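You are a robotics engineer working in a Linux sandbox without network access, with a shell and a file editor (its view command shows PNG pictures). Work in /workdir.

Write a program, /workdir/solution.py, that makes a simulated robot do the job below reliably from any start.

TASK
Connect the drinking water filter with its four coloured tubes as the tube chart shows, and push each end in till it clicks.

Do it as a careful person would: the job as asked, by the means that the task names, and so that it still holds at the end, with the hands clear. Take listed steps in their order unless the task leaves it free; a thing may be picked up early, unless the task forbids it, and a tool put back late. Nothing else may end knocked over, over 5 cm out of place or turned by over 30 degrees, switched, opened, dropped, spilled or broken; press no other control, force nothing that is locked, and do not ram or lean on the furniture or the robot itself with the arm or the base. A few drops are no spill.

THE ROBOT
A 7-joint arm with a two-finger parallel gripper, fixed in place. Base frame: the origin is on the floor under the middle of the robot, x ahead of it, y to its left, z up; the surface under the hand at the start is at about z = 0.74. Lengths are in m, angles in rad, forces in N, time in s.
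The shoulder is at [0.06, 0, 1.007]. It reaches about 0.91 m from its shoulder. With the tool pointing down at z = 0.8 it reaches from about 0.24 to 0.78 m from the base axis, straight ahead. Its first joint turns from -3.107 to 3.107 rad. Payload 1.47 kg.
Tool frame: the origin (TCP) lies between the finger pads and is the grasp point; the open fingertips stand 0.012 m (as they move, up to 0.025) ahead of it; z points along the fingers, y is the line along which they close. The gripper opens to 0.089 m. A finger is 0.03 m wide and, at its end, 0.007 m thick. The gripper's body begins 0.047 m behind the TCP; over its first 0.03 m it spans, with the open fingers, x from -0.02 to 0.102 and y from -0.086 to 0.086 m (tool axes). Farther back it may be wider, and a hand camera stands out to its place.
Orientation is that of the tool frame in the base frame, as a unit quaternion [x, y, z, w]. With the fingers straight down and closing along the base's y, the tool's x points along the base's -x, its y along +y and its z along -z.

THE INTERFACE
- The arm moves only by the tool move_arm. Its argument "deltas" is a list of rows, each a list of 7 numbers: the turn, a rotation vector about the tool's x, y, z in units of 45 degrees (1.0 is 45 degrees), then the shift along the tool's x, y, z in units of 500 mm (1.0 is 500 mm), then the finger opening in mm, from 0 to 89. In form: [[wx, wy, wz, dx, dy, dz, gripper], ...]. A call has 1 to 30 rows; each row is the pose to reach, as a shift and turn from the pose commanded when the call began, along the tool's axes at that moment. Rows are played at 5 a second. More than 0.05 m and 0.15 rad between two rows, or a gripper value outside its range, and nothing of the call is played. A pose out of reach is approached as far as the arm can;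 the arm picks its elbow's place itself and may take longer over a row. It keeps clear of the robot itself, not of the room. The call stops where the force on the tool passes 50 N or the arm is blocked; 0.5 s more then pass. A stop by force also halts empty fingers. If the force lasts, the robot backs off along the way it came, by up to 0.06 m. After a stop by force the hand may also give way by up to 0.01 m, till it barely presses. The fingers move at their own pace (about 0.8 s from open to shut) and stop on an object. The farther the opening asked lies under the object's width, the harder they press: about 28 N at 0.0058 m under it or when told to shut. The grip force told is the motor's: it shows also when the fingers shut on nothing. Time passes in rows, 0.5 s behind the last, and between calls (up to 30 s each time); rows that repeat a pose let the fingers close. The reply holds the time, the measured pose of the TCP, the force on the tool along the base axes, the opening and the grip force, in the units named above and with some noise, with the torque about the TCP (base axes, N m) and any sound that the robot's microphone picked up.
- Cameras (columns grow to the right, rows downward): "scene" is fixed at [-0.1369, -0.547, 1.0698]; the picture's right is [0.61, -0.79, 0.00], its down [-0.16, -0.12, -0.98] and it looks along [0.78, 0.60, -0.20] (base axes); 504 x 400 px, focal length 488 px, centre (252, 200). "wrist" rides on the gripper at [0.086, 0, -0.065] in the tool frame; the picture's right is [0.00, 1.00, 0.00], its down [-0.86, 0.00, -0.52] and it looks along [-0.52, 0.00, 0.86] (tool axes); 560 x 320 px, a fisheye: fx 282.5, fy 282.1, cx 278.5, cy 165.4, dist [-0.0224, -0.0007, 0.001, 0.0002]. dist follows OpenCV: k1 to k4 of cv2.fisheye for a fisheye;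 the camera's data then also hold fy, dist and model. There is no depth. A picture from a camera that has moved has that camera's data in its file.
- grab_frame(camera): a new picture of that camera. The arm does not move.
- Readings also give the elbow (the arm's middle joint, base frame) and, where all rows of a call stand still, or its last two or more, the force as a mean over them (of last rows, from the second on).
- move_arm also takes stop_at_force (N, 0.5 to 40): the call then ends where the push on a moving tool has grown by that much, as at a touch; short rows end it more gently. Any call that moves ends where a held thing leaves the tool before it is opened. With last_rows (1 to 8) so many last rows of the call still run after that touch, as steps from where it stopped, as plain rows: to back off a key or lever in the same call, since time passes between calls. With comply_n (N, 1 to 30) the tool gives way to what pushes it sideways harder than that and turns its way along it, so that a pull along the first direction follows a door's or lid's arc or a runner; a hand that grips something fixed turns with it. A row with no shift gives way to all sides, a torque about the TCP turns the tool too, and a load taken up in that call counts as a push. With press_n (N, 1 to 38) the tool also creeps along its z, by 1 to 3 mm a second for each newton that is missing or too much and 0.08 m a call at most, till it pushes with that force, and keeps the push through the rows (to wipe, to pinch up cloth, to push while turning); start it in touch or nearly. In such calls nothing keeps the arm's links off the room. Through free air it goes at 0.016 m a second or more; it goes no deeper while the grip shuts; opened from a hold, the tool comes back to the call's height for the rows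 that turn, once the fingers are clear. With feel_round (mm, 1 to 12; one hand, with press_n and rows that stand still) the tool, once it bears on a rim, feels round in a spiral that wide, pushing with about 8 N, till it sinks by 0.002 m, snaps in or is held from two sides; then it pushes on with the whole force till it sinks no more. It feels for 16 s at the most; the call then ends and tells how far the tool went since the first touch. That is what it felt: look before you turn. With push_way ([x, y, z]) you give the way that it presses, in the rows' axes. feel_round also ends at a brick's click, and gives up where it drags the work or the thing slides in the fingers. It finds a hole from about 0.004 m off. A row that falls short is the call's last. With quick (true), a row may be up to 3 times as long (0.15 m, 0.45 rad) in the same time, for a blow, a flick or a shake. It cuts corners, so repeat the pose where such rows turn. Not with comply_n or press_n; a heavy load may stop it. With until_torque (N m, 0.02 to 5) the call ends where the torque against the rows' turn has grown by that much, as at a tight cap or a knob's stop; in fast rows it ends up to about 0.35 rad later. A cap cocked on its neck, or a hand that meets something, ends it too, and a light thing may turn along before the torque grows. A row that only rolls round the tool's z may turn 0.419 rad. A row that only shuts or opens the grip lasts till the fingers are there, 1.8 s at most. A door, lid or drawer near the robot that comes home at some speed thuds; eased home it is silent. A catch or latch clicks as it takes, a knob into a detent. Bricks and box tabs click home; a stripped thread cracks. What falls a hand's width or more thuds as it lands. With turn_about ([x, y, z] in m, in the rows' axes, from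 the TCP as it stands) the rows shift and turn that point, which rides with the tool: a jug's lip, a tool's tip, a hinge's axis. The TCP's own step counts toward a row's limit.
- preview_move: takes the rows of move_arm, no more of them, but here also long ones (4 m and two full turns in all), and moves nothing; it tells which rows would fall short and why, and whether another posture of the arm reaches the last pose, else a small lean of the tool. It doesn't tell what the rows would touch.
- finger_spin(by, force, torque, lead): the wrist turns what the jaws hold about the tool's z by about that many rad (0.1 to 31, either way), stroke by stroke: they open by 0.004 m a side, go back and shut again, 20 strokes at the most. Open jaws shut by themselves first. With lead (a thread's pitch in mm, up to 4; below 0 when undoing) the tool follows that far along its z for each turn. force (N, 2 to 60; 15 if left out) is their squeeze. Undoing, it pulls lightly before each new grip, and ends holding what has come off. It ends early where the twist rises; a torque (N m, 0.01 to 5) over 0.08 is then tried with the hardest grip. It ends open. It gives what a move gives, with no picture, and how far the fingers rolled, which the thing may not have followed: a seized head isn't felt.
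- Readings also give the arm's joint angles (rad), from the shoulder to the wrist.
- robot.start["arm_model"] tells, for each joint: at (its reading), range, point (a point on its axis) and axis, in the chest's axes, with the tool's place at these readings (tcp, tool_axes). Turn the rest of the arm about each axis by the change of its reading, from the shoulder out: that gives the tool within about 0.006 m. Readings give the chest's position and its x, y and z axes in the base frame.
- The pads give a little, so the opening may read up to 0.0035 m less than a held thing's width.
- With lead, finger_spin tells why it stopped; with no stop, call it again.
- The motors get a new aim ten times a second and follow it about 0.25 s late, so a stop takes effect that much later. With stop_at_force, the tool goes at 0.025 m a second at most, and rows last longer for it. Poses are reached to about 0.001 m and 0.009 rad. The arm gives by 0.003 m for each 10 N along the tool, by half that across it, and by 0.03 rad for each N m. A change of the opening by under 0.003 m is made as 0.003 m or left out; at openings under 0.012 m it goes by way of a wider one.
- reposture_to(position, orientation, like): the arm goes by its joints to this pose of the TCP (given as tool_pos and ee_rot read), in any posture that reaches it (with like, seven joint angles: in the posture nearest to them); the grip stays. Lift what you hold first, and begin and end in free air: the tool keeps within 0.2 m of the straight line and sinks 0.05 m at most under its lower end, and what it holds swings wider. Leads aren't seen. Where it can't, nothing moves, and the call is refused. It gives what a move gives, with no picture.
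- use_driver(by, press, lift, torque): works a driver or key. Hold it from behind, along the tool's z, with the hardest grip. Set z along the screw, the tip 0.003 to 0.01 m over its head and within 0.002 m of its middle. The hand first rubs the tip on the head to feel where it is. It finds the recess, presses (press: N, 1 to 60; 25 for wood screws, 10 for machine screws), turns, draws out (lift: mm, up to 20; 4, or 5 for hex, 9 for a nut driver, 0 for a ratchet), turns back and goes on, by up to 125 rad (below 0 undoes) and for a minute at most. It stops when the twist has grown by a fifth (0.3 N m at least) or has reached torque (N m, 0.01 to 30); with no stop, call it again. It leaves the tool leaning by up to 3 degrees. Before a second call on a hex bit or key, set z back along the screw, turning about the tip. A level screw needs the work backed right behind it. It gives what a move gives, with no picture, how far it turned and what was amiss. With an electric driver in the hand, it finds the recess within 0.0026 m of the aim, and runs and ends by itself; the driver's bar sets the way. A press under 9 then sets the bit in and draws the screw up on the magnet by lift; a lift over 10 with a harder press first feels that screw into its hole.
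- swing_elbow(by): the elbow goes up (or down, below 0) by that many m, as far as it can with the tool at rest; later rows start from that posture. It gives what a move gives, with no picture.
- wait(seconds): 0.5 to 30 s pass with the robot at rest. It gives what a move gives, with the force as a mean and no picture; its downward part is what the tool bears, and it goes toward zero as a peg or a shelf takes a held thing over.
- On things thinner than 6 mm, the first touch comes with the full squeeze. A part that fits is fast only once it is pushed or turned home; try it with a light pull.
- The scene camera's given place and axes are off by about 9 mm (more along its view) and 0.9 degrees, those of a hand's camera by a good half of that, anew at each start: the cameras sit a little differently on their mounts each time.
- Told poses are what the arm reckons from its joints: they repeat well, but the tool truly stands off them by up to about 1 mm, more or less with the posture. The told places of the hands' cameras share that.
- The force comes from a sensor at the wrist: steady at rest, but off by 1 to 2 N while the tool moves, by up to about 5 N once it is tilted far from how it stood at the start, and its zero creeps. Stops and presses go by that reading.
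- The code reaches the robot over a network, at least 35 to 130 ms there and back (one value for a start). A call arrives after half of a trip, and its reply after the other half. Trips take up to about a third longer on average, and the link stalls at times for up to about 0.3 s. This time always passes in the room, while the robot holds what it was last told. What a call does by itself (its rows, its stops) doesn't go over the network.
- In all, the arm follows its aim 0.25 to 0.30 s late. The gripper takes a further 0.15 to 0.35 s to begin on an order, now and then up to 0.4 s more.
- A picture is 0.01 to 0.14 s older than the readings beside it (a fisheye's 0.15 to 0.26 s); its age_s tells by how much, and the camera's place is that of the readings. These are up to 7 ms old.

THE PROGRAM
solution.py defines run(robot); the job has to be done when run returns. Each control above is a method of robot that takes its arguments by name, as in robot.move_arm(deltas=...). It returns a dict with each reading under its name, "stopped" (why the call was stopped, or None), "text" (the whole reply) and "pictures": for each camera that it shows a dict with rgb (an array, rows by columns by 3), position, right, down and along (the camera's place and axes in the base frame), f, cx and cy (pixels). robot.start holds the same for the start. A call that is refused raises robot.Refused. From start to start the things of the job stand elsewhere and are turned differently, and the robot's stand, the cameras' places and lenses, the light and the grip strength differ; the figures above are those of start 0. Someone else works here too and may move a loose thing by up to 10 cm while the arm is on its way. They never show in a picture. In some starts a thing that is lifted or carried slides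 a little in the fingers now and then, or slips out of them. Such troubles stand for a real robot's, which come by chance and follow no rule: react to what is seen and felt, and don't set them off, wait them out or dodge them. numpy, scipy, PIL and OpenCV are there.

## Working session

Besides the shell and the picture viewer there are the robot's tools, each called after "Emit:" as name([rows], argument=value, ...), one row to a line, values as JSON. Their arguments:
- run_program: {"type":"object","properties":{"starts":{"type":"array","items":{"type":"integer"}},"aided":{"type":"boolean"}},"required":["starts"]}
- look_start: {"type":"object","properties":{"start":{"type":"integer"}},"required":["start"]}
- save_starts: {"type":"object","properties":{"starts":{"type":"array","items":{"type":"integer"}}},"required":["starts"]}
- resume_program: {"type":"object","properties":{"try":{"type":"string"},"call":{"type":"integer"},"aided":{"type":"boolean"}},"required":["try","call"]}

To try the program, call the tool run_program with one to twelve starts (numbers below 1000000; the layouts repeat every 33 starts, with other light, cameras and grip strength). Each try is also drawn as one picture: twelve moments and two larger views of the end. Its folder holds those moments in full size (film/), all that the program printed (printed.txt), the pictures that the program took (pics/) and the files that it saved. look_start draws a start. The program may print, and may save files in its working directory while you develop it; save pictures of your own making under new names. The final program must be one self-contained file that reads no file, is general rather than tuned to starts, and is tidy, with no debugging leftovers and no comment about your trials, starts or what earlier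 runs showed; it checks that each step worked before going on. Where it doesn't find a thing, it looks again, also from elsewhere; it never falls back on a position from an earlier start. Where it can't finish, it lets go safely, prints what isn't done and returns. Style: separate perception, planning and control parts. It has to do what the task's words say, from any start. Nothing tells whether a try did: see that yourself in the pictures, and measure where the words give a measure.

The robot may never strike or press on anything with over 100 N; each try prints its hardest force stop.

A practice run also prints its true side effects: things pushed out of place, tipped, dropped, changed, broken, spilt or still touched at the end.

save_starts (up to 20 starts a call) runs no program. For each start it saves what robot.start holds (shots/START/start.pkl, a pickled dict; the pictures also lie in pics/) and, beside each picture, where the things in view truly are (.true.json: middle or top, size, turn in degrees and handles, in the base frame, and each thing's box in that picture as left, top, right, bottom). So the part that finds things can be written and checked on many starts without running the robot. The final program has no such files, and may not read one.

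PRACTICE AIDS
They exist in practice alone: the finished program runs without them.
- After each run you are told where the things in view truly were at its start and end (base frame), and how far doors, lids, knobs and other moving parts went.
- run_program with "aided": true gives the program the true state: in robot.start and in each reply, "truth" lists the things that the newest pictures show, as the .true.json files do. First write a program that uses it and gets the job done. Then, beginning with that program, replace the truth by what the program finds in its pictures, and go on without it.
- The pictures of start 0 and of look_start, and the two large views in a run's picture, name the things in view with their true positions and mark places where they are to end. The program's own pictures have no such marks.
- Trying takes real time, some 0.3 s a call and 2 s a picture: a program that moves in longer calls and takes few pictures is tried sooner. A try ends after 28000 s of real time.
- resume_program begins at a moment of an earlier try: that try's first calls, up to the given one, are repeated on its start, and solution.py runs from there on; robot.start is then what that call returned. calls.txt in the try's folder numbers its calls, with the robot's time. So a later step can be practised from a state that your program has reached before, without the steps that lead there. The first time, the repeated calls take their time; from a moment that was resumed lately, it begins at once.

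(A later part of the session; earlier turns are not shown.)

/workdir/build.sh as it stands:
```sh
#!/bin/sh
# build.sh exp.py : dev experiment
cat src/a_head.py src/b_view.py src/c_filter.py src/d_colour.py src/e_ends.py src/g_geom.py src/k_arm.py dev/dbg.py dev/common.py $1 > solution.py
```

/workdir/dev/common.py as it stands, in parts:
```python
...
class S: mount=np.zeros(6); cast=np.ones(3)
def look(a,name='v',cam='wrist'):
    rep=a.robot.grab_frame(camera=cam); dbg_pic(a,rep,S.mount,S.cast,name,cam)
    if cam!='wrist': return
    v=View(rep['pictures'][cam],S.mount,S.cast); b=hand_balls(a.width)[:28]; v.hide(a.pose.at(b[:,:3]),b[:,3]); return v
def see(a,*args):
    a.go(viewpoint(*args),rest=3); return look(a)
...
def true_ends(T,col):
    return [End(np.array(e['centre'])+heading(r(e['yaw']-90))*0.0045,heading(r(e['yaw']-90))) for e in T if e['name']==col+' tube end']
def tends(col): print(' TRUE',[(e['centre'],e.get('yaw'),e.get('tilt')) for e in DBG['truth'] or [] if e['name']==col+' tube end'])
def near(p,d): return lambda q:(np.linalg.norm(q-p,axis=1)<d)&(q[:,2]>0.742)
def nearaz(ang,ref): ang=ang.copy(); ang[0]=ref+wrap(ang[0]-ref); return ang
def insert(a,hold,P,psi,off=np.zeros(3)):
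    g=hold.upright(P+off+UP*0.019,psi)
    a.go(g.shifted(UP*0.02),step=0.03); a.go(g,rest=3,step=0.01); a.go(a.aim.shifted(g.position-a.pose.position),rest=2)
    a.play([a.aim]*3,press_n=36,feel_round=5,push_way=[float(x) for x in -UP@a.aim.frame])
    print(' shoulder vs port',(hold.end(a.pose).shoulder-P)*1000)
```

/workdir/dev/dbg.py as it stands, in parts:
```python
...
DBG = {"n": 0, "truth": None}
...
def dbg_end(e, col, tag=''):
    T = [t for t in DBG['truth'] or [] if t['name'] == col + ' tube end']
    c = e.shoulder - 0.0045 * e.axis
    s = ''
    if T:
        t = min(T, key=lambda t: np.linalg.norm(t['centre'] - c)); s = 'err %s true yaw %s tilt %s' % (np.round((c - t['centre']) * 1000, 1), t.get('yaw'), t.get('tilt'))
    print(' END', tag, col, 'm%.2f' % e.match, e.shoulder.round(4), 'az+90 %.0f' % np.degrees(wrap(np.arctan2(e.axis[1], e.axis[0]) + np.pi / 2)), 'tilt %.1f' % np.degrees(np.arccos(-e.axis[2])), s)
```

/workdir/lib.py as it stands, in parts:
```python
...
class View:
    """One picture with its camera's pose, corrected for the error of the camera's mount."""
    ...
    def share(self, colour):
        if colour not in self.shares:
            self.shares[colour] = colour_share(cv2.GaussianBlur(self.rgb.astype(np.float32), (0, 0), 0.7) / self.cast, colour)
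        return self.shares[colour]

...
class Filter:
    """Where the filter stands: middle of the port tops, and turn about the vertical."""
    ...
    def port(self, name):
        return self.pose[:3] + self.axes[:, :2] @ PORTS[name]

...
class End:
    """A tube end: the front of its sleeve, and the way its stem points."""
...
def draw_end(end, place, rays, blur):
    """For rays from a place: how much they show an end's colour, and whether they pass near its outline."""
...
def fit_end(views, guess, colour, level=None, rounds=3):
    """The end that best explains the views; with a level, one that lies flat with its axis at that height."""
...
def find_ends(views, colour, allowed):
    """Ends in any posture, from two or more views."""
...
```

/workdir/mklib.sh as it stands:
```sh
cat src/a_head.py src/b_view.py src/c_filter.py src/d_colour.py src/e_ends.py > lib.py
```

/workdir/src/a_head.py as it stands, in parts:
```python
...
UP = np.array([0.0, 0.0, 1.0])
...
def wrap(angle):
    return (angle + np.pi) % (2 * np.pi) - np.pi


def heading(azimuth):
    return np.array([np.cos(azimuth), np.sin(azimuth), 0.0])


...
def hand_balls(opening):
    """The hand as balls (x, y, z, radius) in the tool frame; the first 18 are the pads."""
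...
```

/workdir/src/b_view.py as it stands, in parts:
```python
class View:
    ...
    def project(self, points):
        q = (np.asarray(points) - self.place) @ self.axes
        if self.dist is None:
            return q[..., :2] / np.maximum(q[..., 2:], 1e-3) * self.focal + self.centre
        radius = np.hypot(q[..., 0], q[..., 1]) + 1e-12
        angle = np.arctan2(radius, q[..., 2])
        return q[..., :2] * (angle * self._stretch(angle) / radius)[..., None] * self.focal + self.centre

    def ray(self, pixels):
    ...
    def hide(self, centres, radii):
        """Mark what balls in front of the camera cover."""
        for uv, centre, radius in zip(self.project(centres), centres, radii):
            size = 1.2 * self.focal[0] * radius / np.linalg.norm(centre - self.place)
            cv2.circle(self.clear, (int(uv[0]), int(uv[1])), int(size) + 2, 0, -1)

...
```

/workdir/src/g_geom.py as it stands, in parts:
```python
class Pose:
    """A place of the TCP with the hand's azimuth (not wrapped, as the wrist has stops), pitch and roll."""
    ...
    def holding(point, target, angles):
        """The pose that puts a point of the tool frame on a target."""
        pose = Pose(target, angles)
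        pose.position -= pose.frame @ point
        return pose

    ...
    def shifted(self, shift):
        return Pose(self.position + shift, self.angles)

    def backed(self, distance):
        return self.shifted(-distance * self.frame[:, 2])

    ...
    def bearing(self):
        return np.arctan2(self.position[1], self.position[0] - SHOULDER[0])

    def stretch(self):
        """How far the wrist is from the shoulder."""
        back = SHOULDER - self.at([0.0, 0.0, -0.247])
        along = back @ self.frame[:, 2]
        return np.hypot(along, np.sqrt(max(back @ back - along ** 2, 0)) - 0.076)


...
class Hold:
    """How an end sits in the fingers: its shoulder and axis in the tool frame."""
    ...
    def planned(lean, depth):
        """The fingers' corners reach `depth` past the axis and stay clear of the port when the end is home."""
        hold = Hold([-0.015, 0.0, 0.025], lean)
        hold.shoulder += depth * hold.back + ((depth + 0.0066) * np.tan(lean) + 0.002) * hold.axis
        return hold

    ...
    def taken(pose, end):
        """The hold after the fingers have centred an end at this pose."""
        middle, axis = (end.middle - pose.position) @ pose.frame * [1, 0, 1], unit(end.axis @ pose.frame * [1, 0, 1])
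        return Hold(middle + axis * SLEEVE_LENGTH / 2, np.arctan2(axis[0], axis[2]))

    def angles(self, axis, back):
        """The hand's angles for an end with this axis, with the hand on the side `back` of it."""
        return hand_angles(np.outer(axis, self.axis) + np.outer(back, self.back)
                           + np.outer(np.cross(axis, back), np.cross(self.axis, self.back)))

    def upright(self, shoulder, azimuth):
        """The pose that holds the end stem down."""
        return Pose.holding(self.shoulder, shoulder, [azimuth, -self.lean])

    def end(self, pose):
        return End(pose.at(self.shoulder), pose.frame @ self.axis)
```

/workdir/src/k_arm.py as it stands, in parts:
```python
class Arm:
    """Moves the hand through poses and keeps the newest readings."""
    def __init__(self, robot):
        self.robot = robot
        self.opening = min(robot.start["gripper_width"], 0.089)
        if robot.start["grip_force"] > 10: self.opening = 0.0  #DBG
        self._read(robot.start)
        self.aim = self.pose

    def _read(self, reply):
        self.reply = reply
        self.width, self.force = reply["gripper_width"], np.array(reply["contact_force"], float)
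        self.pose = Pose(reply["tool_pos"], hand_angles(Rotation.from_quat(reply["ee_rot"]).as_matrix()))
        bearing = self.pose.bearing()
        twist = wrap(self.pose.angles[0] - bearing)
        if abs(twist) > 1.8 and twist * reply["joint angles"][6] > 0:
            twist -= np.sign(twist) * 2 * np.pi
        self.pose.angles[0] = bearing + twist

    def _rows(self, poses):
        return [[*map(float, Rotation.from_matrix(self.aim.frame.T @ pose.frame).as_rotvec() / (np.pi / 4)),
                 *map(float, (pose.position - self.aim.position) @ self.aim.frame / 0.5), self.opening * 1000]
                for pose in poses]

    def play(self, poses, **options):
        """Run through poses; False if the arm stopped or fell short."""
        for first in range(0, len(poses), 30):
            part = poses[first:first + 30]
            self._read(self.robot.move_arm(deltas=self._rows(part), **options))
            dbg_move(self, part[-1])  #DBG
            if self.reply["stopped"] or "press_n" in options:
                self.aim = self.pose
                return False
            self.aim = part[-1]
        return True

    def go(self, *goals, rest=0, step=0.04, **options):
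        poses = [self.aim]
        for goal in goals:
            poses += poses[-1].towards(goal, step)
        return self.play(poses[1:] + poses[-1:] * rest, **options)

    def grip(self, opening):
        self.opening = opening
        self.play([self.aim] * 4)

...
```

View /workdir/viz/a.png

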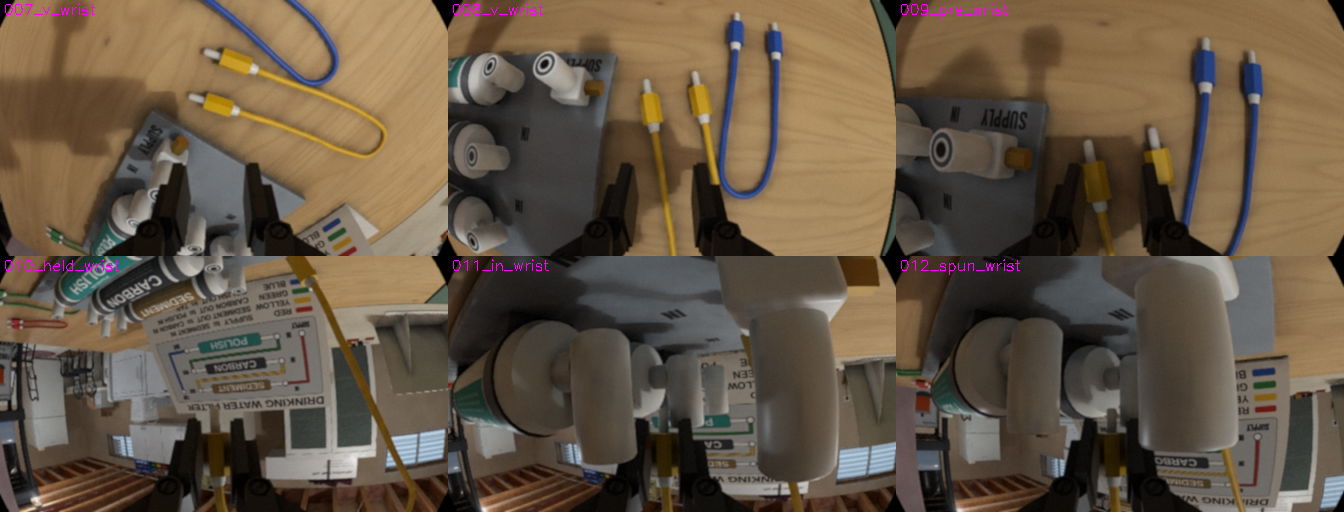

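```bash
cd /workdir && cat runs/008_start4/printed.txt | cut -c1-110 | sed -n 52,76p; echo; grep -A12 "0.85" runs/007_start4/printed.txt | cut -c1-110 | tail -24; sh mklib.sh; cat src/g_geom.py >> lib.py; python3 -c "
from lib import *
r=np.radians
for p,a in (([0.5473,0.2806,0.8238],[189,38]),([0.5596,0.2855,0.8163],[199,45]),([0.6,0.3,0.77],[170,45]),([0.4897,0.2706,0.7833],[188,38])): print(Pose(p,r(a)).stretch())"
```

```text
t=95.3 [ 0.4615 -0.1321  0.9389] err [0.3 0.6 0.6] 0.003 F [-0.4, 0.4, -0.1] w 0.0167 q [-1.3 -0.4  0.7  2.6  
t=97.5 [ 0.4618 -0.1326  0.8597] err [0.6 0.1 0.4] 0.004 F [-0.4, 0.5, 0.2] w 0.0167 q [-1.3 -0.1  0.7  2.6  1
[([0.482, -0.121, 0.842], -60.0, 1), ([0.53, -0.168, 0.774], -55.0, 13)]
[ 0.4802 -0.1217  0.8162]
t=98.7 [ 0.4618 -0.1331  0.8551] err [ 0.6 -0.4  0.8] 0.004 F [-0.4, 0.3, 0.2] w 0.0167 q [-1.3 -0.1  0.7  2.6
t=99.7 [ 0.4616 -0.1329  0.8537] err [ 0.4 -0.2  1.4] 0.004 F [-0.3, 0.4, 0.1] w 0.0167 q [-1.3 -0.1  0.7  2.6
t=100.7 [ 0.4611 -0.133   0.852 ] err [-0.1 -0.3  1.7] 0.002 F [-1.6, 0.8, 2.3] w 0.0167 q [-1.3 -0.1  0.7  2.
t=101.7 [ 0.4615 -0.1328  0.8506] err [ 0.3 -0.1  2.3] 0.004 F [-2.0, 1.4, 4.1] w 0.0167 q [-1.3 -0.1  0.7  2.
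t=102.7 [ 0.4615 -0.1329  0.8501] err [ 0.3 -0.2  3.8] 0.003 F [-2.5, 1.6, 7.2] w 0.0167 q [-1.3 -0.1  0.7  2.
t=103.7 [ 0.4618 -0.133   0.849 ] err [ 0.6 -0.3  4.7] 0.008 F [-3.6, 2.6, 10.9] w 0.0167 q [-1.3 -0.   0.7  2
t=104.7 [ 0.4617 -0.1326  0.8458] err [0.5 0.1 3.5] 0.005 F [-3.1, 1.9, 8.3] w 0.0167 q [-1.3 -0.   0.7  2.6  
t=105.8 [ 0.4617 -0.1326  0.8454] err [0.5 0.1 5.1] 0.007 F [-4.0, 2.5, 11.3] w 0.0167 q [-1.3 -0.   0.7  2.6 
t=106.8 [ 0.4619 -0.1328  0.8449] err [ 0.7 -0.1  6.6] 0.010 F [-5.1, 3.1, 15.2] w 0.0167 q [-1.3 -0.   0.7  2
t=107.8 [ 0.4621 -0.1338  0.8435] err [ 1.  -1.   7.4] 0.022 F [-8.9, 6.4, 33.5] w 0.0173 q [-1.3 -0.   0.7  2
t=108.8 [ 0.4614 -0.1331  0.833 ] err [ 0.7 -0.1 -0.6] 0.005 F [-6.9, 5.3, 32.0] w 0.0167 q [-1.3  0.   0.7  2
t=109.8 [ 0.4614 -0.1332  0.8329] err [ 0.7 -0.2  1.3] 0.003 F [-7.2, 7.4, 38.7] w 0.0167 q [-1.3  0.   0.7  2
[([0.481, -0.122, 0.821], -59.0, 0), ([0.528, -0.167, 0.775], -57.0, 10)]
t=112.1 [ 0.462  -0.1338  0.8332] err [ 0.6 -0.6  0.3] 0.004 F [-0.3, 0.4, 0.5] w 0.0296 q [-1.3  0.   0.7  2.
t=113.8 [ 0.4101 -0.1606  0.8756] err [ -1.    1.9 -12.2] 0.035 F [-0.3, 0.4, 0.4] w 0.0296 q [-1.3 -0.2  0.6 
[([0.481, -0.122, 0.822], -59.0, 0), ([0.528, -0.167, 0.775], -57.0, 10)]
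t=115.7 [ 0.4092 -0.161   1.0754] err [-0.9 -0.4 -0.2] 0.002 F [-0.3, 0.3, 0.2] w 0.0296 q [-1.4 -0.6  0.4  2.

t=42.3 [0.456  0.1962 0.8576] err [-0.1 -0.5  0.6] 0.002 F [-0.9, 0.2, 0.3] w 0.0167 q [-0.9 -0.5  1.6  2.6 -0
[{'name': 'red tube', 'centre': [0.544, -0.366, 0.744], 'corners': [[0.606, -0.365, 0.743], [0.593, -0.335, 0.
t=43.6 [0.4563 0.1962 0.8519] err [ 0.2 -0.5  0.9] 0.002 F [-1.0, 0.5, 0.5] w 0.0167 q [-0.9 -0.5  1.6  2.6 -0
t=44.9 [0.4561 0.1965 0.8496] err [ 0.  -0.2  0.6] 0.002 F [-1.0, 0.1, 0.3] w 0.0167 q [-0.9 -0.5  1.6  2.6 -0
t=46.1 [0.4561 0.1967 0.8494] err [ 0.  -0.   2.4] 0.003 F [-2.9, -0.4, 5.6] w 0.0167 q [-0.9 -0.5  1.6  2.6 -
t=47.3 [0.456  0.1968 0.8493] err [-0.1  0.1  4.3] 0.008 F [-5.3, -1.2, 11.2] w 0.0167 q [-0.9 -0.5  1.6  2.6 
t=48.5 [0.456  0.1969 0.8493] err [-0.1  0.2  6.3] 0.011 F [-7.1, -2.2, 16.7] w 0.0167 q [-0.9 -0.5  1.6  2.6 
t=49.7 [0.4594 0.1956 0.8464] err [ 3.4 -1.2  5.6] 0.017 F [-3.2, -5.0, 27.6] w 0.0173 q [-1.  -0.6  1.7  2.5 
[{'name': 'red tube', 'centre': [0.544, -0.366, 0.744], 'corners': [[0.606, -0.365, 0.743], [0.593, -0.335, 0.
0.64752030832925
0.6944391503628221
0.7015730952851943
0.5880281516553482
```

```bash
cd /workdir && python3 - <<'E'
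p='src/k_arm.py'; s=open(p).read()
s=s.replace('''        self._read(robot.start)
        self.aim = self.pose

    def _read(self, reply):
''','''        self._read(robot.start, 0.0)
        azimuth = self.pose.bearing() - robot.start["joint angles"][6]
        self._read(robot.start, azimuth)
        self.aim = self.pose

    def _read(self, reply, azimuth):
''')
s=s.replace('''        bearing = self.pose.bearing()
        twist = wrap(self.pose.angles[0] - bearing)
        if abs(twist) > 1.8 and twist * reply["joint angles"][6] > 0:
            twist -= np.sign(twist) * 2 * np.pi
        self.pose.angles[0] = bearing + twist
''','''        self.pose.angles[0] = azimuth + wrap(self.pose.angles[0] - azimuth)
''')
s=s.replace('''            self._read(self.robot.move_arm(deltas=self._rows(part), **options))
''','''            self._read(self.robot.move_arm(deltas=self._rows(part), **options), part[len(part) // 2].angles[0])
''')
s=s.replace('''if self.reply["stopped"] or "press_n" in options:''','''if self.reply["stopped"] or "out of reach" in self.reply["text"] or "press_n" in options:''')
open(p,'w').write(s)
p='src/g_geom.py'; s=open(p).read()
s=s.replace("np.tan(lean) + 0.002)","np.tan(lean) + 0.003)")
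open(p,'w').write(s)
for p in('dev/dbg.py','dev/common.py'):
    s=open(p).read().replace('0.0045','0.0054'); open(p,'w').write(s)
s=open('dev/common.py').read()
s=s[:s.index('def insert')]+'''
def probe(a,hold,P,psi,off=np.zeros(3)):
    g=hold.upright(P+off+UP*0.019,psi)
    a.go(g,rest=3,step=0.01); a.go(a.aim.shifted(g.position-a.pose.position),rest=2)
    a.go(a.aim.shifted(-UP*0.012),step=0.001,stop_at_force=3); z0=a.pose.position[2]
    a.go(a.aim.shifted(-UP*0.012),step=0.001,stop_at_force=11)
    print(' probe off',off*1000,'sunk %.1f'%((z0-a.pose.position[2])*1000),'tip vs port',(hold.end(a.pose).shoulder-P-UP*0.016)*1000)
def push(a,hold,P):
    for k in range(8):
        a.go(a.aim.shifted(-UP*0.004+a.force*[1,1,0]*0.0001),step=0.002,rest=1)
        h=(hold.end(a.pose).shoulder-P)*1000; print(' push',h)
        if h[2]<2 and a.force[2]>20 or a.force[2]>40: break
def unload(a):
    a.go(a.aim.shifted(a.force*0.0003*[.5,.5,1]),rest=2)
'''
open('dev/common.py','w').write(s)
E
cat > dev/e4.py <<'E'
def run(robot):
    a=Arm(robot); T=robot.start['truth']
    S.mount=np.array([4.2,-0.3,-9.4,-0.3,-0.3,5.8])/1000; S.cast=np.array([1.019,1,0.97]); F=Filter([0.5483,0.0055,0.8161,0.0313])
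    col='yellow'; a.opening=0.032
    e=min(true_ends(T,col),key=lambda e:e.shoulder[1]); az=np.arctan2(e.axis[1],e.axis[0])%(2*np.pi)
    V=[see(a,e.middle,0.2,az-r(70),r(35)),see(a,e.middle,0.17,az-r(20),r(-5))]
    E=find_ends(V,col,near(e.middle,0.1))
    for x in E: dbg_end(x,col,'3d')
    e=min(E,key=lambda x:np.linalg.norm(x.middle-e.middle)); e=fit_end(V,e,col,F.table_z+0.0074); dbg_end(e,col,'flat')
    hold=Hold.planned(r(45),0.0064)
    g=Pose.holding(hold.shoulder,e.shoulder,nearaz(hold.angles(e.axis,UP),az))
    a.go(g.shifted(UP*0.03),rest=3); V.append(look(a,'pre')); dbg_end(fit_end(V,e,col),col,'3'); dbg_end(fit_end(V[2:],e,col,F.table_z+0.0074),col,'pre')
    a.go(g,step=0.01,rest=2); hold=Hold.taken(a.pose,e); a.grip(0); print(hold.shoulder,np.degrees(hold.lean))
    a.go(a.aim.shifted(UP*0.3))
    P=F.port('CARBON IN'); psi=r(130)
    a.go(hold.upright(P+[-0.03,0.03,0.17],psi),rest=3); look(a,'held'); tends(col); print(hold.end(a.pose).shoulder-0.0054*hold.end(a.pose).axis)
    a.go(hold.upright(P+[0,0,0.12],psi),hold.upright(P+[0,0,0.04],psi))
    h=heading(psi)
    for o in (0.005*h,-0.004*h,0.003*heading(psi+r(90)),0.003*h):
        probe(a,hold,P,psi,o); a.play([a.aim]*3); look(a,'probe'); tends(col)
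    probe(a,hold,P,psi,-0.0045*h)
    a.play([a.aim]*3,press_n=13,feel_round=6,push_way=[float(x) for x in -UP@a.aim.frame]); print((hold.end(a.pose).shoulder-P-UP*0.016)*1000)
    push(a,hold,P); unload(a); look(a,'in'); tends(col)
    s=hold.end(a.pose).shoulder
    a.go(hold.upright(s,psi-r(7)),hold.upright(s,psi-r(14)),hold.upright(s,psi-r(21)),rest=3); look(a,'spun'); tends(col)
    a.go(hold.upright(s,psi-r(14)),hold.upright(s,psi-r(7)),hold.upright(s,psi),rest=3)
    a.grip(0.032); a.go(a.aim.backed(0.08),rest=3); look(a,'out'); tends(col); look(a,'out','scene')
    X=P+heading(psi-r(90))*0.06; X[2]=0.79
    V=[see(a,X,0.2,r(125),r(55)),see(a,X,0.2,r(75),r(55))]
    E=find_ends(V,col,near(X,0.1)); tends(col)
    for x in E: dbg_end(x,col,'free')
E
sh build.sh dev/e4.py; python3 -c "import solution"
```

```text
(no output)
```

Emit:
run_program(starts=[4], aided=true)

```text
start 4: the program ran to its end; ended at 100 s after 60 calls; force stops 0; side effects: none; picture: runs/010_start4/film.png
truly, at the start (base frame, m): red tube middle [0.544, -0.366, 0.744]; red tube end middle [0.444, -0.369, 0.747], turned -76.0 degrees; red tube end middle [0.455, -0.411, 0.747], turned -76.0 degrees; yellow tube middle [0.586, 0.316, 0.744]; yellow tube end middle [0.457, 0.296, 0.747], turned -72.0 degrees; yellow tube end middle [0.471, 0.255, 0.747], turned -71.0 degrees; green tube middle [0.491, -0.244, 0.744]; green tube end middle [0.363, -0.225, 0.747], turned -89.0 degrees; green tube end middle [0.364, -0.269, 0.747], turned -89.0 degrees; blue tube middle [0.477, 0.349, 0.744]; blue tube end middle [0.38, 0.372, 0.747], turned -90.0 degrees; blue tube end middle [0.379, 0.328, 0.747], turned -91.0 degrees; drinking water filter middle [0.549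, 0.005, 0.778], turned -88.0 degrees
truly, at the end (base frame, m): red tube middle [0.544, -0.366, 0.744]; red tube end middle [0.444, -0.369, 0.747], turned -76.0 degrees; red tube end middle [0.455, -0.411, 0.747], turned -76.0 degrees; yellow tube middle [0.614, 0.145, 0.915]; yellow tube end middle [0.596, 0.149, 0.774], turned -152.0 degrees; yellow tube end middle [0.545, 0.13, 0.822], turned -142.0 degrees; green tube middle [0.491, -0.244, 0.744]; green tube end middle [0.363, -0.225, 0.747], turned -89.0 degrees; green tube end middle [0.364, -0.269, 0.747], turned -89.0 degrees; blue tube middle [0.477, 0.349, 0.744]; blue tube end middle [0.38, 0.372, 0.747], turned -90.0 degrees; blue tube end middle [0.379, 0.328, 0.747], turned -91.0 degrees; drinking water filter middle [0.549, 0.005, 0.778], turned -88.0 degrees; tube chart middle [0.825, 0.039, 0.873], turned -91.0 degrees
6.4767]
   t=80.9 [0.5298 0.1486 0.8435] [129 -46   0] err [ 0.9 -0.2  6.1] F [-5.1, -1.9, 14.0] T [-0.22, -0.09, -0.08] w 0.0173 q [-0.2  0.4  0.9  2.2 -1.3  1.2 -0.8] el 1.26
 push [-0.0796  0.7446  4.8957]
   t=82.3 [0.5298 0.1486 0.8433] [129 -47  -1] err [ 1.4 -0.   9.9] F [-5.7, -3.1, 20.5] T [-0.36, -0.17, -0.07] w 0.0173 q [-0.2  0.4  0.9  2.2 -1.3  1.2 -0.8] el 1.26
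 push [0.0971 0.6556 4.8801]
   t=83.7 [0.5304 0.1477 0.8373] [129 -46  -1] err [ 2.6 -0.6  7.9] F [-3.5, -3.5, 16.7] T [-0.28, -0.22, -0.02] w 0.0173 q [-0.2  0.4  0.8  2.2 -1.3  1.2 -0.7] el 1.26 heard: snap
 push [ 0.7249 -0.1778 -1.1537]
   t=85.1 [0.5302 0.1477 0.8371] [129 -47  -1] err [ 2.7 -0.3 11.7] F [-4.2, -3.8, 23.3] T [-0.39, -0.28, -0.06] w 0.0173 q [-0.2  0.4  0.8  2.2 -1.3  1.2 -0.7] el 1.26
 push [ 0.6275 -0.3012 -1.1887]
   t=86.3 [0.5302 0.1473 0.8373] [129 -46  -1] err [ 3.3 -0.1  4.9] F [3.0, -0.6, 8.5] T [-0.11, -0.28, 0.11] w 0.0167 q [-0.2  0.4  0.8  2.2 -1.3  1.2 -0.7] el 1.26
 TRUE [([0.6, 0.15, 0.774], -140.0, 14), ([0.545, 0.13, 0.822], -142.0, 1)]
   t=88.9 [0.5377 0.1511 0.8379] [109 -45   0] err [-0.1  0.1  0.1] F [-0.4, -1.1, 0.5] T [0.04, -0.1, 0.08] w 0.0167 q [-0.1  0.6  0.8  1.9 -1.1  1.4 -0.6] el 1.23
 TRUE [([0.598, 0.147, 0.774], -162.0, 17), ([0.545, 0.13, 0.822], -163.0, 1)]
   t=91.4 [0.5311 0.1471 0.8379] [130 -45   0] err [0.4 0.  0.1] F [-0.7, 0.5, 0.3] T [0.05, -0.06, 0.06] w 0.0167 q [-0.2  0.4  0.9  2.2 -1.3  1.2 -0.8] el 1.26
   t=93.4 [0.5311 0.1471 0.8379] [130 -45   0] err [0.4 0.  0.1] F [-1.0, 0.1, 0.4] T [0.04, -0.06, 0.05] w 0.0315 q [-0.2  0.4  0.9  2.2 -1.3  1.2 -0.8] el 1.26
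   t=95.0 [0.4945 0.1902 0.8943] [130 -45   0] err [-0.  -0.  -0.3] F [-0.9, 0.2, 0.3] T [0.03, -0.06, 0.04] w 0.0315 q [-0.2  0.3  1.   2.2 -1.1  1.2 -0.9] el 1.28
 TRUE [([0.596, 0.149, 0.774], -152.0, 16), ([0.545, 0.13, 0.822], -142.0, 1)]
   t=96.9 [0.5582 0.215  0.8948] [125 -32   0] err [ 0.2 -0.3 -0. ] F [-0.8, 0.1, 0.0] T [0.01, -0.09, 0.04] w 0.0315 q [-0.2  0.5  0.9  1.9 -1.   1.3 -1. ] el 1.25
   t=99.8 [0.6051 0.2236 0.8949] [ 75 -32   0] err [0.1 0.  0.1] F [-0.7, -0.3, -0.1] T [0.05, -0.08, 0.04] w 0.0315 q [ 0.2  1.   0.7  1.  -0.8  1.8 -0.5] el 1.14
 TRUE [([0.596, 0.149, 0.774], -152.0, 16), ([0.545, 0.13, 0.822], -142.0, 1)]
 END free yellow m0.86 [0.5455 0.1308 0.8173] az+90 15 tilt 1.8 err [0.4 1.  0.7] true yaw -142.0 tilt 1
 END free yellow m0.67 [0.5905 0.1503 0.7686] az+90 -124 tilt 50.8 err [-2.  -1.  -1.9] true yaw -152.0 tilt 16
```

```bash
cd /workdir && cut -c1-330 runs/010_start4/printed.txt | sed 's/ q \[[^]]*\] el [0-9.]*//' | head -62
```

```text
   t=6.6 [0.4629 0.1221 0.9277] [17 -8  0] err [-0.4  0.4 -0.1] F [0.0, -0.3, -0.1] T [0.05, -0.01, -0.01] w 0.0325
   t=11.2 [0.4669 0.271  0.8653] [129 -12   0] err [0.  0.3 0.5] F [-0.5, -0.2, 0.1] T [0.03, -0.06, 0.0] w 0.0325
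   t=15.3 [0.537  0.2564 0.8188] [179  28   0] err [-0.6  0.1  0.4] F [0.2, -0.6, 0.0] T [0.08, 0.01, -0.04] w 0.0325
 END 3d yellow m0.87 [0.452  0.2949 0.7462] az+90 -72 tilt 88.0 err [ 0.1  0.6 -0.6] true yaw -72.0 tilt 90
 END 3d yellow m0.84 [0.4658 0.2534 0.748 ] az+90 -72 tilt 90.8 err [-0.  0.  1.] true yaw -71.0 tilt 90
 END flat yellow m0.84 [0.466  0.2531 0.7472] az+90 -72 tilt 89.9 err [ 0.1 -0.2  0.2] true yaw -71.0 tilt 90
   t=18.4 [0.4877 0.2609 0.7996] [199  45   0] err [-0.2  0.6  0.5] F [0.0, -0.8, 0.1] T [0.1, -0.03, -0.08] w 0.0325
 END 3 yellow m0.83 [0.4657 0.2536 0.7489] az+90 -72 tilt 91.1 err [-0.2  0.3  1.8] true yaw -71.0 tilt 90
 END pre yellow m0.79 [0.4658 0.2536 0.7473] az+90 -72 tilt 90.0 err [-0.1  0.3  0.3] true yaw -71.0 tilt 90
   t=20.4 [0.4878 0.2604 0.7694] [199  45   0] err [-0.1  0.1  0.3] F [0.1, -0.8, 0.4] T [0.1, -0.04, -0.09] w 0.0325
   t=22.4 [0.4878 0.2605 0.7695] [199  45   0] err [-0.1  0.2  0.4] F [0.0, -0.9, 0.6] T [0.12, -0.06, -0.1] w 0.0167
[0.0005 0.     0.0319] 44.75910740977675
   t=24.6 [0.4861 0.2603 0.9836] [199  45   0] err [ -1.8  -0.  -85.5] F [0.0, -0.6, -0.2] T [0.06, -0.01, -0.06] w 0.0167 out of reach, approached as far as the arm can: row 6 (row 6: the arm is stretched; short by 0.011 m and 0.0 rad)
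   t=30.6 [0.5003 0.1771 1.009 ] [130 -45   0] err [ 0.1 -0.3 -0.1] F [-0.8, 0.0, 0.1] T [0.05, -0.01, 0.04] w 0.0167
 TRUE [([0.586, 0.186, 0.854], -153.0, 15), ([0.515, 0.161, 0.991], -140.0, 1)]
[0.5145 0.1601 0.9914]
   t=32.1 [0.5308 0.147  0.8789] [130 -45   0] err [ 0.6 -0.4 -0.2] F [-1.0, 0.2, 0.0] T [0.04, -0.05, 0.05] w 0.0167
   t=33.9 [0.5269 0.1502 0.8579] [130 -45   0] err [-0.  -1.  -0.2] F [-1.0, 0.0, 0.1] T [0.05, -0.05, 0.06] w 0.0167
   t=35.2 [0.5274 0.1512 0.858 ] [130 -45   0] err [ 0.4 -1.1 -0.4] F [-0.7, 0.0, 0.2] T [0.06, -0.01, 0.04] w 0.0167
   t=37.3 [0.5276 0.1514 0.8543] [130 -45   0] err [ 0.6 -0.9  7.9] F [-0.9, 0.2, 0.8] T [0.02, -0.06, 0.04] w 0.0167 stopped in row 8: the force on the tool changed by as much as was asked; the commanded pose now lies on the row's line, as far along as the tool got
   t=39.2 [0.5272 0.1521 0.8543] [130 -45   0] err [-0.4  0.7 12. ] F [-1.2, 0.2, 0.9] T [0.06, -0.02, 0.05] w 0.0167 stopped in row 7: the force on the tool changed by as much as was asked; the commanded pose now lies on the row's line, as far along as the tool got
 probe off [-3.2139  3.8302  0.    ] sunk 0.0 tip vs port [-2.8224  4.47   -0.5677]
   t=40.4 [0.5275 0.1514 0.8544] [130 -45   0] err [ 0.3 -0.7  0.1] F [-0.9, 0.2, 0.6] T [0.04, -0.06, 0.06] w 0.0167
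 TRUE [([0.605, 0.151, 0.774], -148.0, 14), ([0.542, 0.135, 0.837], -140.0, 1)]
   t=42.1 [0.5335 0.1439 0.8573] [130 -44   0] err [ 0.8 -0.4 -0.8] F [-0.8, 0.1, 0.1] T [0.04, -0.03, 0.04] w 0.0167
   t=43.3 [0.5325 0.1433 0.8584] [130 -44   0] err [ 0.5 -1.5 -0.6] F [-1.0, 0.1, 0.2] T [0.04, -0.05, 0.05] w 0.0167
   t=45.5 [0.5327 0.1433 0.8546] [130 -44   0] err [ 0.7 -1.5  7.6] F [-0.7, -0.1, 1.1] T [0.04, -0.05, 0.06] w 0.0167 stopped in row 8: the force on the tool changed by as much as was asked; the commanded pose now lies on the row's line, as far along as the tool got
   t=47.4 [0.5323 0.1436 0.8545] [130 -45   0] err [-0.4  0.3 11.9] F [-1.1, 0.2, 1.1] T [0.06, -0.01, 0.04] w 0.0167 stopped in row 7: the force on the tool changed by as much as was asked; the commanded pose now lies on the row's line, as far along as the tool got
 probe off [ 2.5712 -3.0642 -0.    ] sunk 0.1 tip vs port [ 2.0577 -3.8381 -0.6477]
   t=48.6 [0.5324 0.1434 0.8547] [130 -44   0] err [ 0.1 -0.2  0.2] F [-0.8, -0.3, 0.9] T [0.0, -0.05, 0.03] w 0.0167
 TRUE [([0.605, 0.15, 0.774], -147.0, 15), ([0.546, 0.127, 0.837], -140.0, 2)]
   t=50.1 [0.5282 0.1453 0.8575] [130 -44   0] err [ 0.3 -0.2 -0.6] F [-0.9, 0.1, 0.1] T [0.04, -0.04, 0.05] w 0.0167
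   t=51.3 [0.5282 0.1454 0.8583] [130 -44   0] err [ 0.7 -0.2 -0.5] F [-0.9, 0.5, 0.1] T [0.0, -0.04, 0.02] w 0.0167
   t=53.3 [0.5277 0.1457 0.8545] [130 -44   0] err [0.2 0.1 7.7] F [-0.9, 0.0, 0.9] T [0.05, -0.05, 0.06] w 0.0167 stopped in row 7: the force on the tool changed by as much as was asked; the commanded pose now lies on the row's line, as far along as the tool got
   t=55.3 [0.5274 0.1465 0.8545] [130 -45   0] err [-0.3  0.8 12. ] F [-1.4, 0.3, 1.1] T [0.03, -0.04, 0.05] w 0.0167 stopped in row 7: the force on the tool changed by as much as was asked; the commanded pose now lies on the row's line, as far along as the tool got
 probe off [-2.2981 -1.9284  0.    ] sunk 0.0 tip vs port [-2.9373 -0.9808 -0.6743]
   t=56.5 [0.5282 0.1456 0.8547] [130 -44   0] err [ 0.8 -0.9  0.2] F [-0.8, -0.1, 0.7] T [0.03, -0.05, 0.05] w 0.0167
 TRUE [([0.605, 0.15, 0.774], -147.0, 14), ([0.542, 0.129, 0.837], -140.0, 2)]
   t=58.0 [0.5285 0.1484 0.8578] [130 -44   0] err [ 0.3 -1.3 -0.3] F [-1.0, 0.0, 0.1] T [0.04, -0.05, 0.05] w 0.0167
   t=59.2 [0.5288 0.1495 0.8577] [130 -44   0] err [ 0.8 -1.5 -0.8] F [-0.9, -0.1, 0.0] T [0.05, -0.05, 0.06] w 0.0167
   t=61.3 [0.5281 0.1505 0.8547] [130 -44   0] err [ 0.1 -0.5  8.2] F [-1.0, 0.2, 1.0] T [0.03, -0.05, 0.04] w 0.0167 stopped in row 7: the force on the tool changed by as much as was asked; the commanded pose now lies on the row's line, as far along as the tool got
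   t=63.3 [0.5275 0.1511 0.8543] [130 -45   0] err [-0.6  0.6 11.6] F [-1.4, 0.1, 1.2] T [0.02, -0.04, 0.04] w 0.0167 stopped in row 7: the force on the tool changed by as much as was asked; the commanded pose now lies on the row's line, as far along as the tool got
 probe off [-1.9284  2.2981  0.    ] sunk 0.4 tip vs port [-2.5509  3.7184 -0.7709]
   t=64.5 [0.5284 0.1503 0.8546] [130 -44   0] err [ 0.9 -0.8  0.3] F [-1.0, 0.1, 0.8] T [0.03, -0.05, 0.04] w 0.0167
 TRUE [([0.604, 0.15, 0.774], -147.0, 15), ([0.542, 0.134, 0.837], -140.0, 1)]
   t=66.0 [0.5338 0.1433 0.8575] [130 -44   0] err [ 0.7 -0.6 -0.6] F [-1.0, 0.1, 0.2] T [0.05, -0.04, 0.05] w 0.0167
   t=67.2 [0.5333 0.1441 0.8584] [130 -44   0] err [ 1.  -0.5 -0.4] F [-1.0, 0.1, 0.0] T [0.03, -0.06, 0.05] w 0.0167
   t=69.1 [0.5332 0.1439 0.8545] [130 -44   0] err [ 0.9 -0.7  7.7] F [-1.2, 0.0, 0.9] T [0.05, -0.06, 0.07] w 0.0167 stopped in row 7: the force on the tool changed by as much as was asked; the commanded pose now lies on the row's line, as far along as the tool got
   t=71.1 [0.5328 0.1443 0.8545] [130 -44   0] err [-0.4  0.4 12. ] F [-1.6, 0.0, 1.1] T [0.01, -0.06, 0.04] w 0.0167 stopped in row 7: the force on the tool changed by as much as was asked; the commanded pose now lies on the row's line, as far along as the tool got
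 probe off [ 2.8925 -3.4472 -0.    ] sunk 0.0 tip vs port [ 2.5825 -2.88   -0.8208]
   t=78.0 [0.5293 0.1489 0.8454] [129 -45  -1] err [-3.5  4.6 -9.1] F [-0.3, 0.1, 0.9] T [0.04, -0.06, 0.07] w 0.0173 the tool went since the first touch: [-0.0036, 0.0044, -0.0089] stopped in row 3: it sank and bears again, or is held from two sides; the commanded pose is now the m
[-0.6191  1.3531 -9.4648]
   t=79.4 [0.5294 0.149  0.8452] [129 -46   0] err [0.1 0.1 3.8] F [-3.6, -0.9, 9.2] T [-0.08, -0.05, 0.01] w 0.0173
 push [-0.487   1.2933  6.4767]
   t=80.9 [0.5298 0.1486 0.8435] [129 -46   0] err [ 0.9 -0.2  6.1] F [-5.1, -1.9, 14.0] T [-0.22, -0.09, -0.08] w 0.0173
 push [-0.0796  0.7446  4.8957]
   t=82.3 [0.5298 0.1486 0.8433] [129 -47  -1] err [ 1.4 -0.   9.9] F [-5.7, -3.1, 20.5] T [-0.36, -0.17, -0.07] w 0.0173
 push [0.0971 0.6556 4.8801]
   t=83.7 [0.5304 0.1477 0.8373] [129 -46  -1] err [ 2.6 -0.6  7.9] F [-3.5, -3.5, 16.7] T [-0.28, -0.22, -0.02] w 0.0173 heard: snap
 push [ 0.7249 -0.1778 -1.1537]
   t=85.1 [0.5302 0.1477 0.8371] [129 -47  -1] err [ 2.7 -0.3 11.7] F [-4.2, -3.8, 23.3] T [-0.39, -0.28, -0.06] w 0.0173
 push [ 0.6275 -0.3012 -1.1887]
```

```bash
cd /workdir && ls runs/010_start4/*.pkl | tail -5; cat > ov.py <<'E'
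import sys,pickle
from lib import *
# ov.py colour files... : picture + share
col=sys.argv[1]; ims=[]
for f in sys.argv[2:]:
    d=pickle.load(open(f,'rb')); v=View(d['pic'],d['mount'],d['cast'])
    ims.append(np.hstack([v.rgb[...,::-1],np.repeat((v.share(col)*255).astype(np.uint8)[...,None],3,-1)]))
cv2.imwrite('viz/a.png',np.vstack(ims))
E
python3 ov.py yellow $(ls runs/010_start4/*v_wrist.pkl | tail -2)
```

```text
runs/010_start4/010_spun_wrist.pkl
runs/010_start4/011_out_wrist.pkl
runs/010_start4/012_out_scene.pkl
runs/010_start4/013_v_wrist.pkl
runs/010_start4/014_v_wrist.pkl
```

View /workdir/viz/a.png

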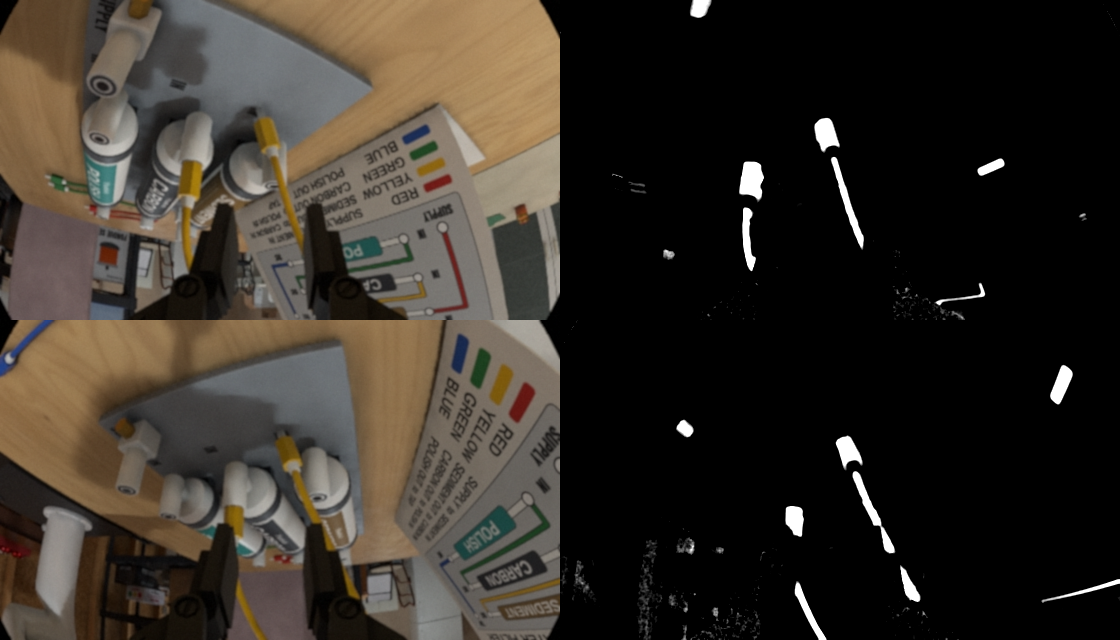

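```bash
cd /workdir && cat > mklib.sh <<'E'
cat src/a_head.py src/b_view.py src/c_filter.py src/d_colour.py src/e_ends.py src/g_geom.py dev/dbg.py > lib.py
cat >> lib.py <<'F'
def load(f):
    d=pickle.load(open(f,'rb')); v=View(d['pic'],d['mount'],d['cast']); b=hand_balls(d['w'])[:28]; v.hide(d['p']+b[:,:3]@d['R'].T,b[:,3]); DBG['truth']=d['truth']; v.d=d; return v
def near(p,d): return lambda q:(np.linalg.norm(q-p,axis=1)<d)&(q[:,2]>0.742)
def overlay(views,ends,col,out='viz/a.png',half=40,k=4):
    rows=[]
    for e in ends:
        row=[]
        for v in views:
            c=v.project(e.middle).astype(int); uv=(np.mgrid[0:2*half*k,0:2*half*k].transpose(2,1,0)+0.5)/k-0.5-half+c
            im=cv2.remap(v.rgb[...,::-1].copy(),*uv.astype(np.float32).transpose(2,0,1),cv2.INTER_CUBIC); im=(255*(im/255.)**0.7).astype(np.uint8)
            sh=cv2.remap(v.share(col),*uv.astype(np.float32).transpose(2,0,1),cv2.INTER_LINEAR)
            m=draw_end(e,v.place,v.ray(uv.reshape(-1,2)),1e-5)[0].reshape(uv.shape[:2])
            for mm,cc in((sh,(255,0,255)),(m,(255,255,0))): cv2.drawContours(im,cv2.findContours((mm>0.5).astype(np.uint8),cv2.RETR_LIST,cv2.CHAIN_APPROX_NONE)[0],-1,cc,1)
            row.append(im)
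        rows.append(np.hstack(row))
    cv2.imwrite(out,np.vstack(rows))
F
E
sh mklib.sh; cat > t11.py <<'E'
from lib import *
V=[load(f'runs/010_start4/{n}_v_wrist.pkl') for n in('013','014')]
E=find_ends(V,'yellow',near([0.596,0.149,0.78],0.1))
for e in E: dbg_end(e,'yellow')
g=fit_end(V,End([0.597,0.149,0.768],[0.2,0.1,-1]),'yellow'); dbg_end(g,'yellow')
overlay(V,[E[1],g],'yellow')
E
python3 t11.py
```

```text
 END  yellow m0.86 [0.5455 0.1308 0.8173] az+90 15 tilt 1.8 err [0.4 1.  0.7] true yaw -142.0 tilt 1
 END  yellow m0.67 [0.5905 0.1503 0.7686] az+90 -124 tilt 50.8 err [-2.  -1.  -1.9] true yaw -152.0 tilt 16
 END  yellow m0.52 [0.5975 0.1524 0.768 ] az+90 176 tilt 33.0 err [ 1.3  0.5 -1.5] true yaw -152.0 tilt 16
```

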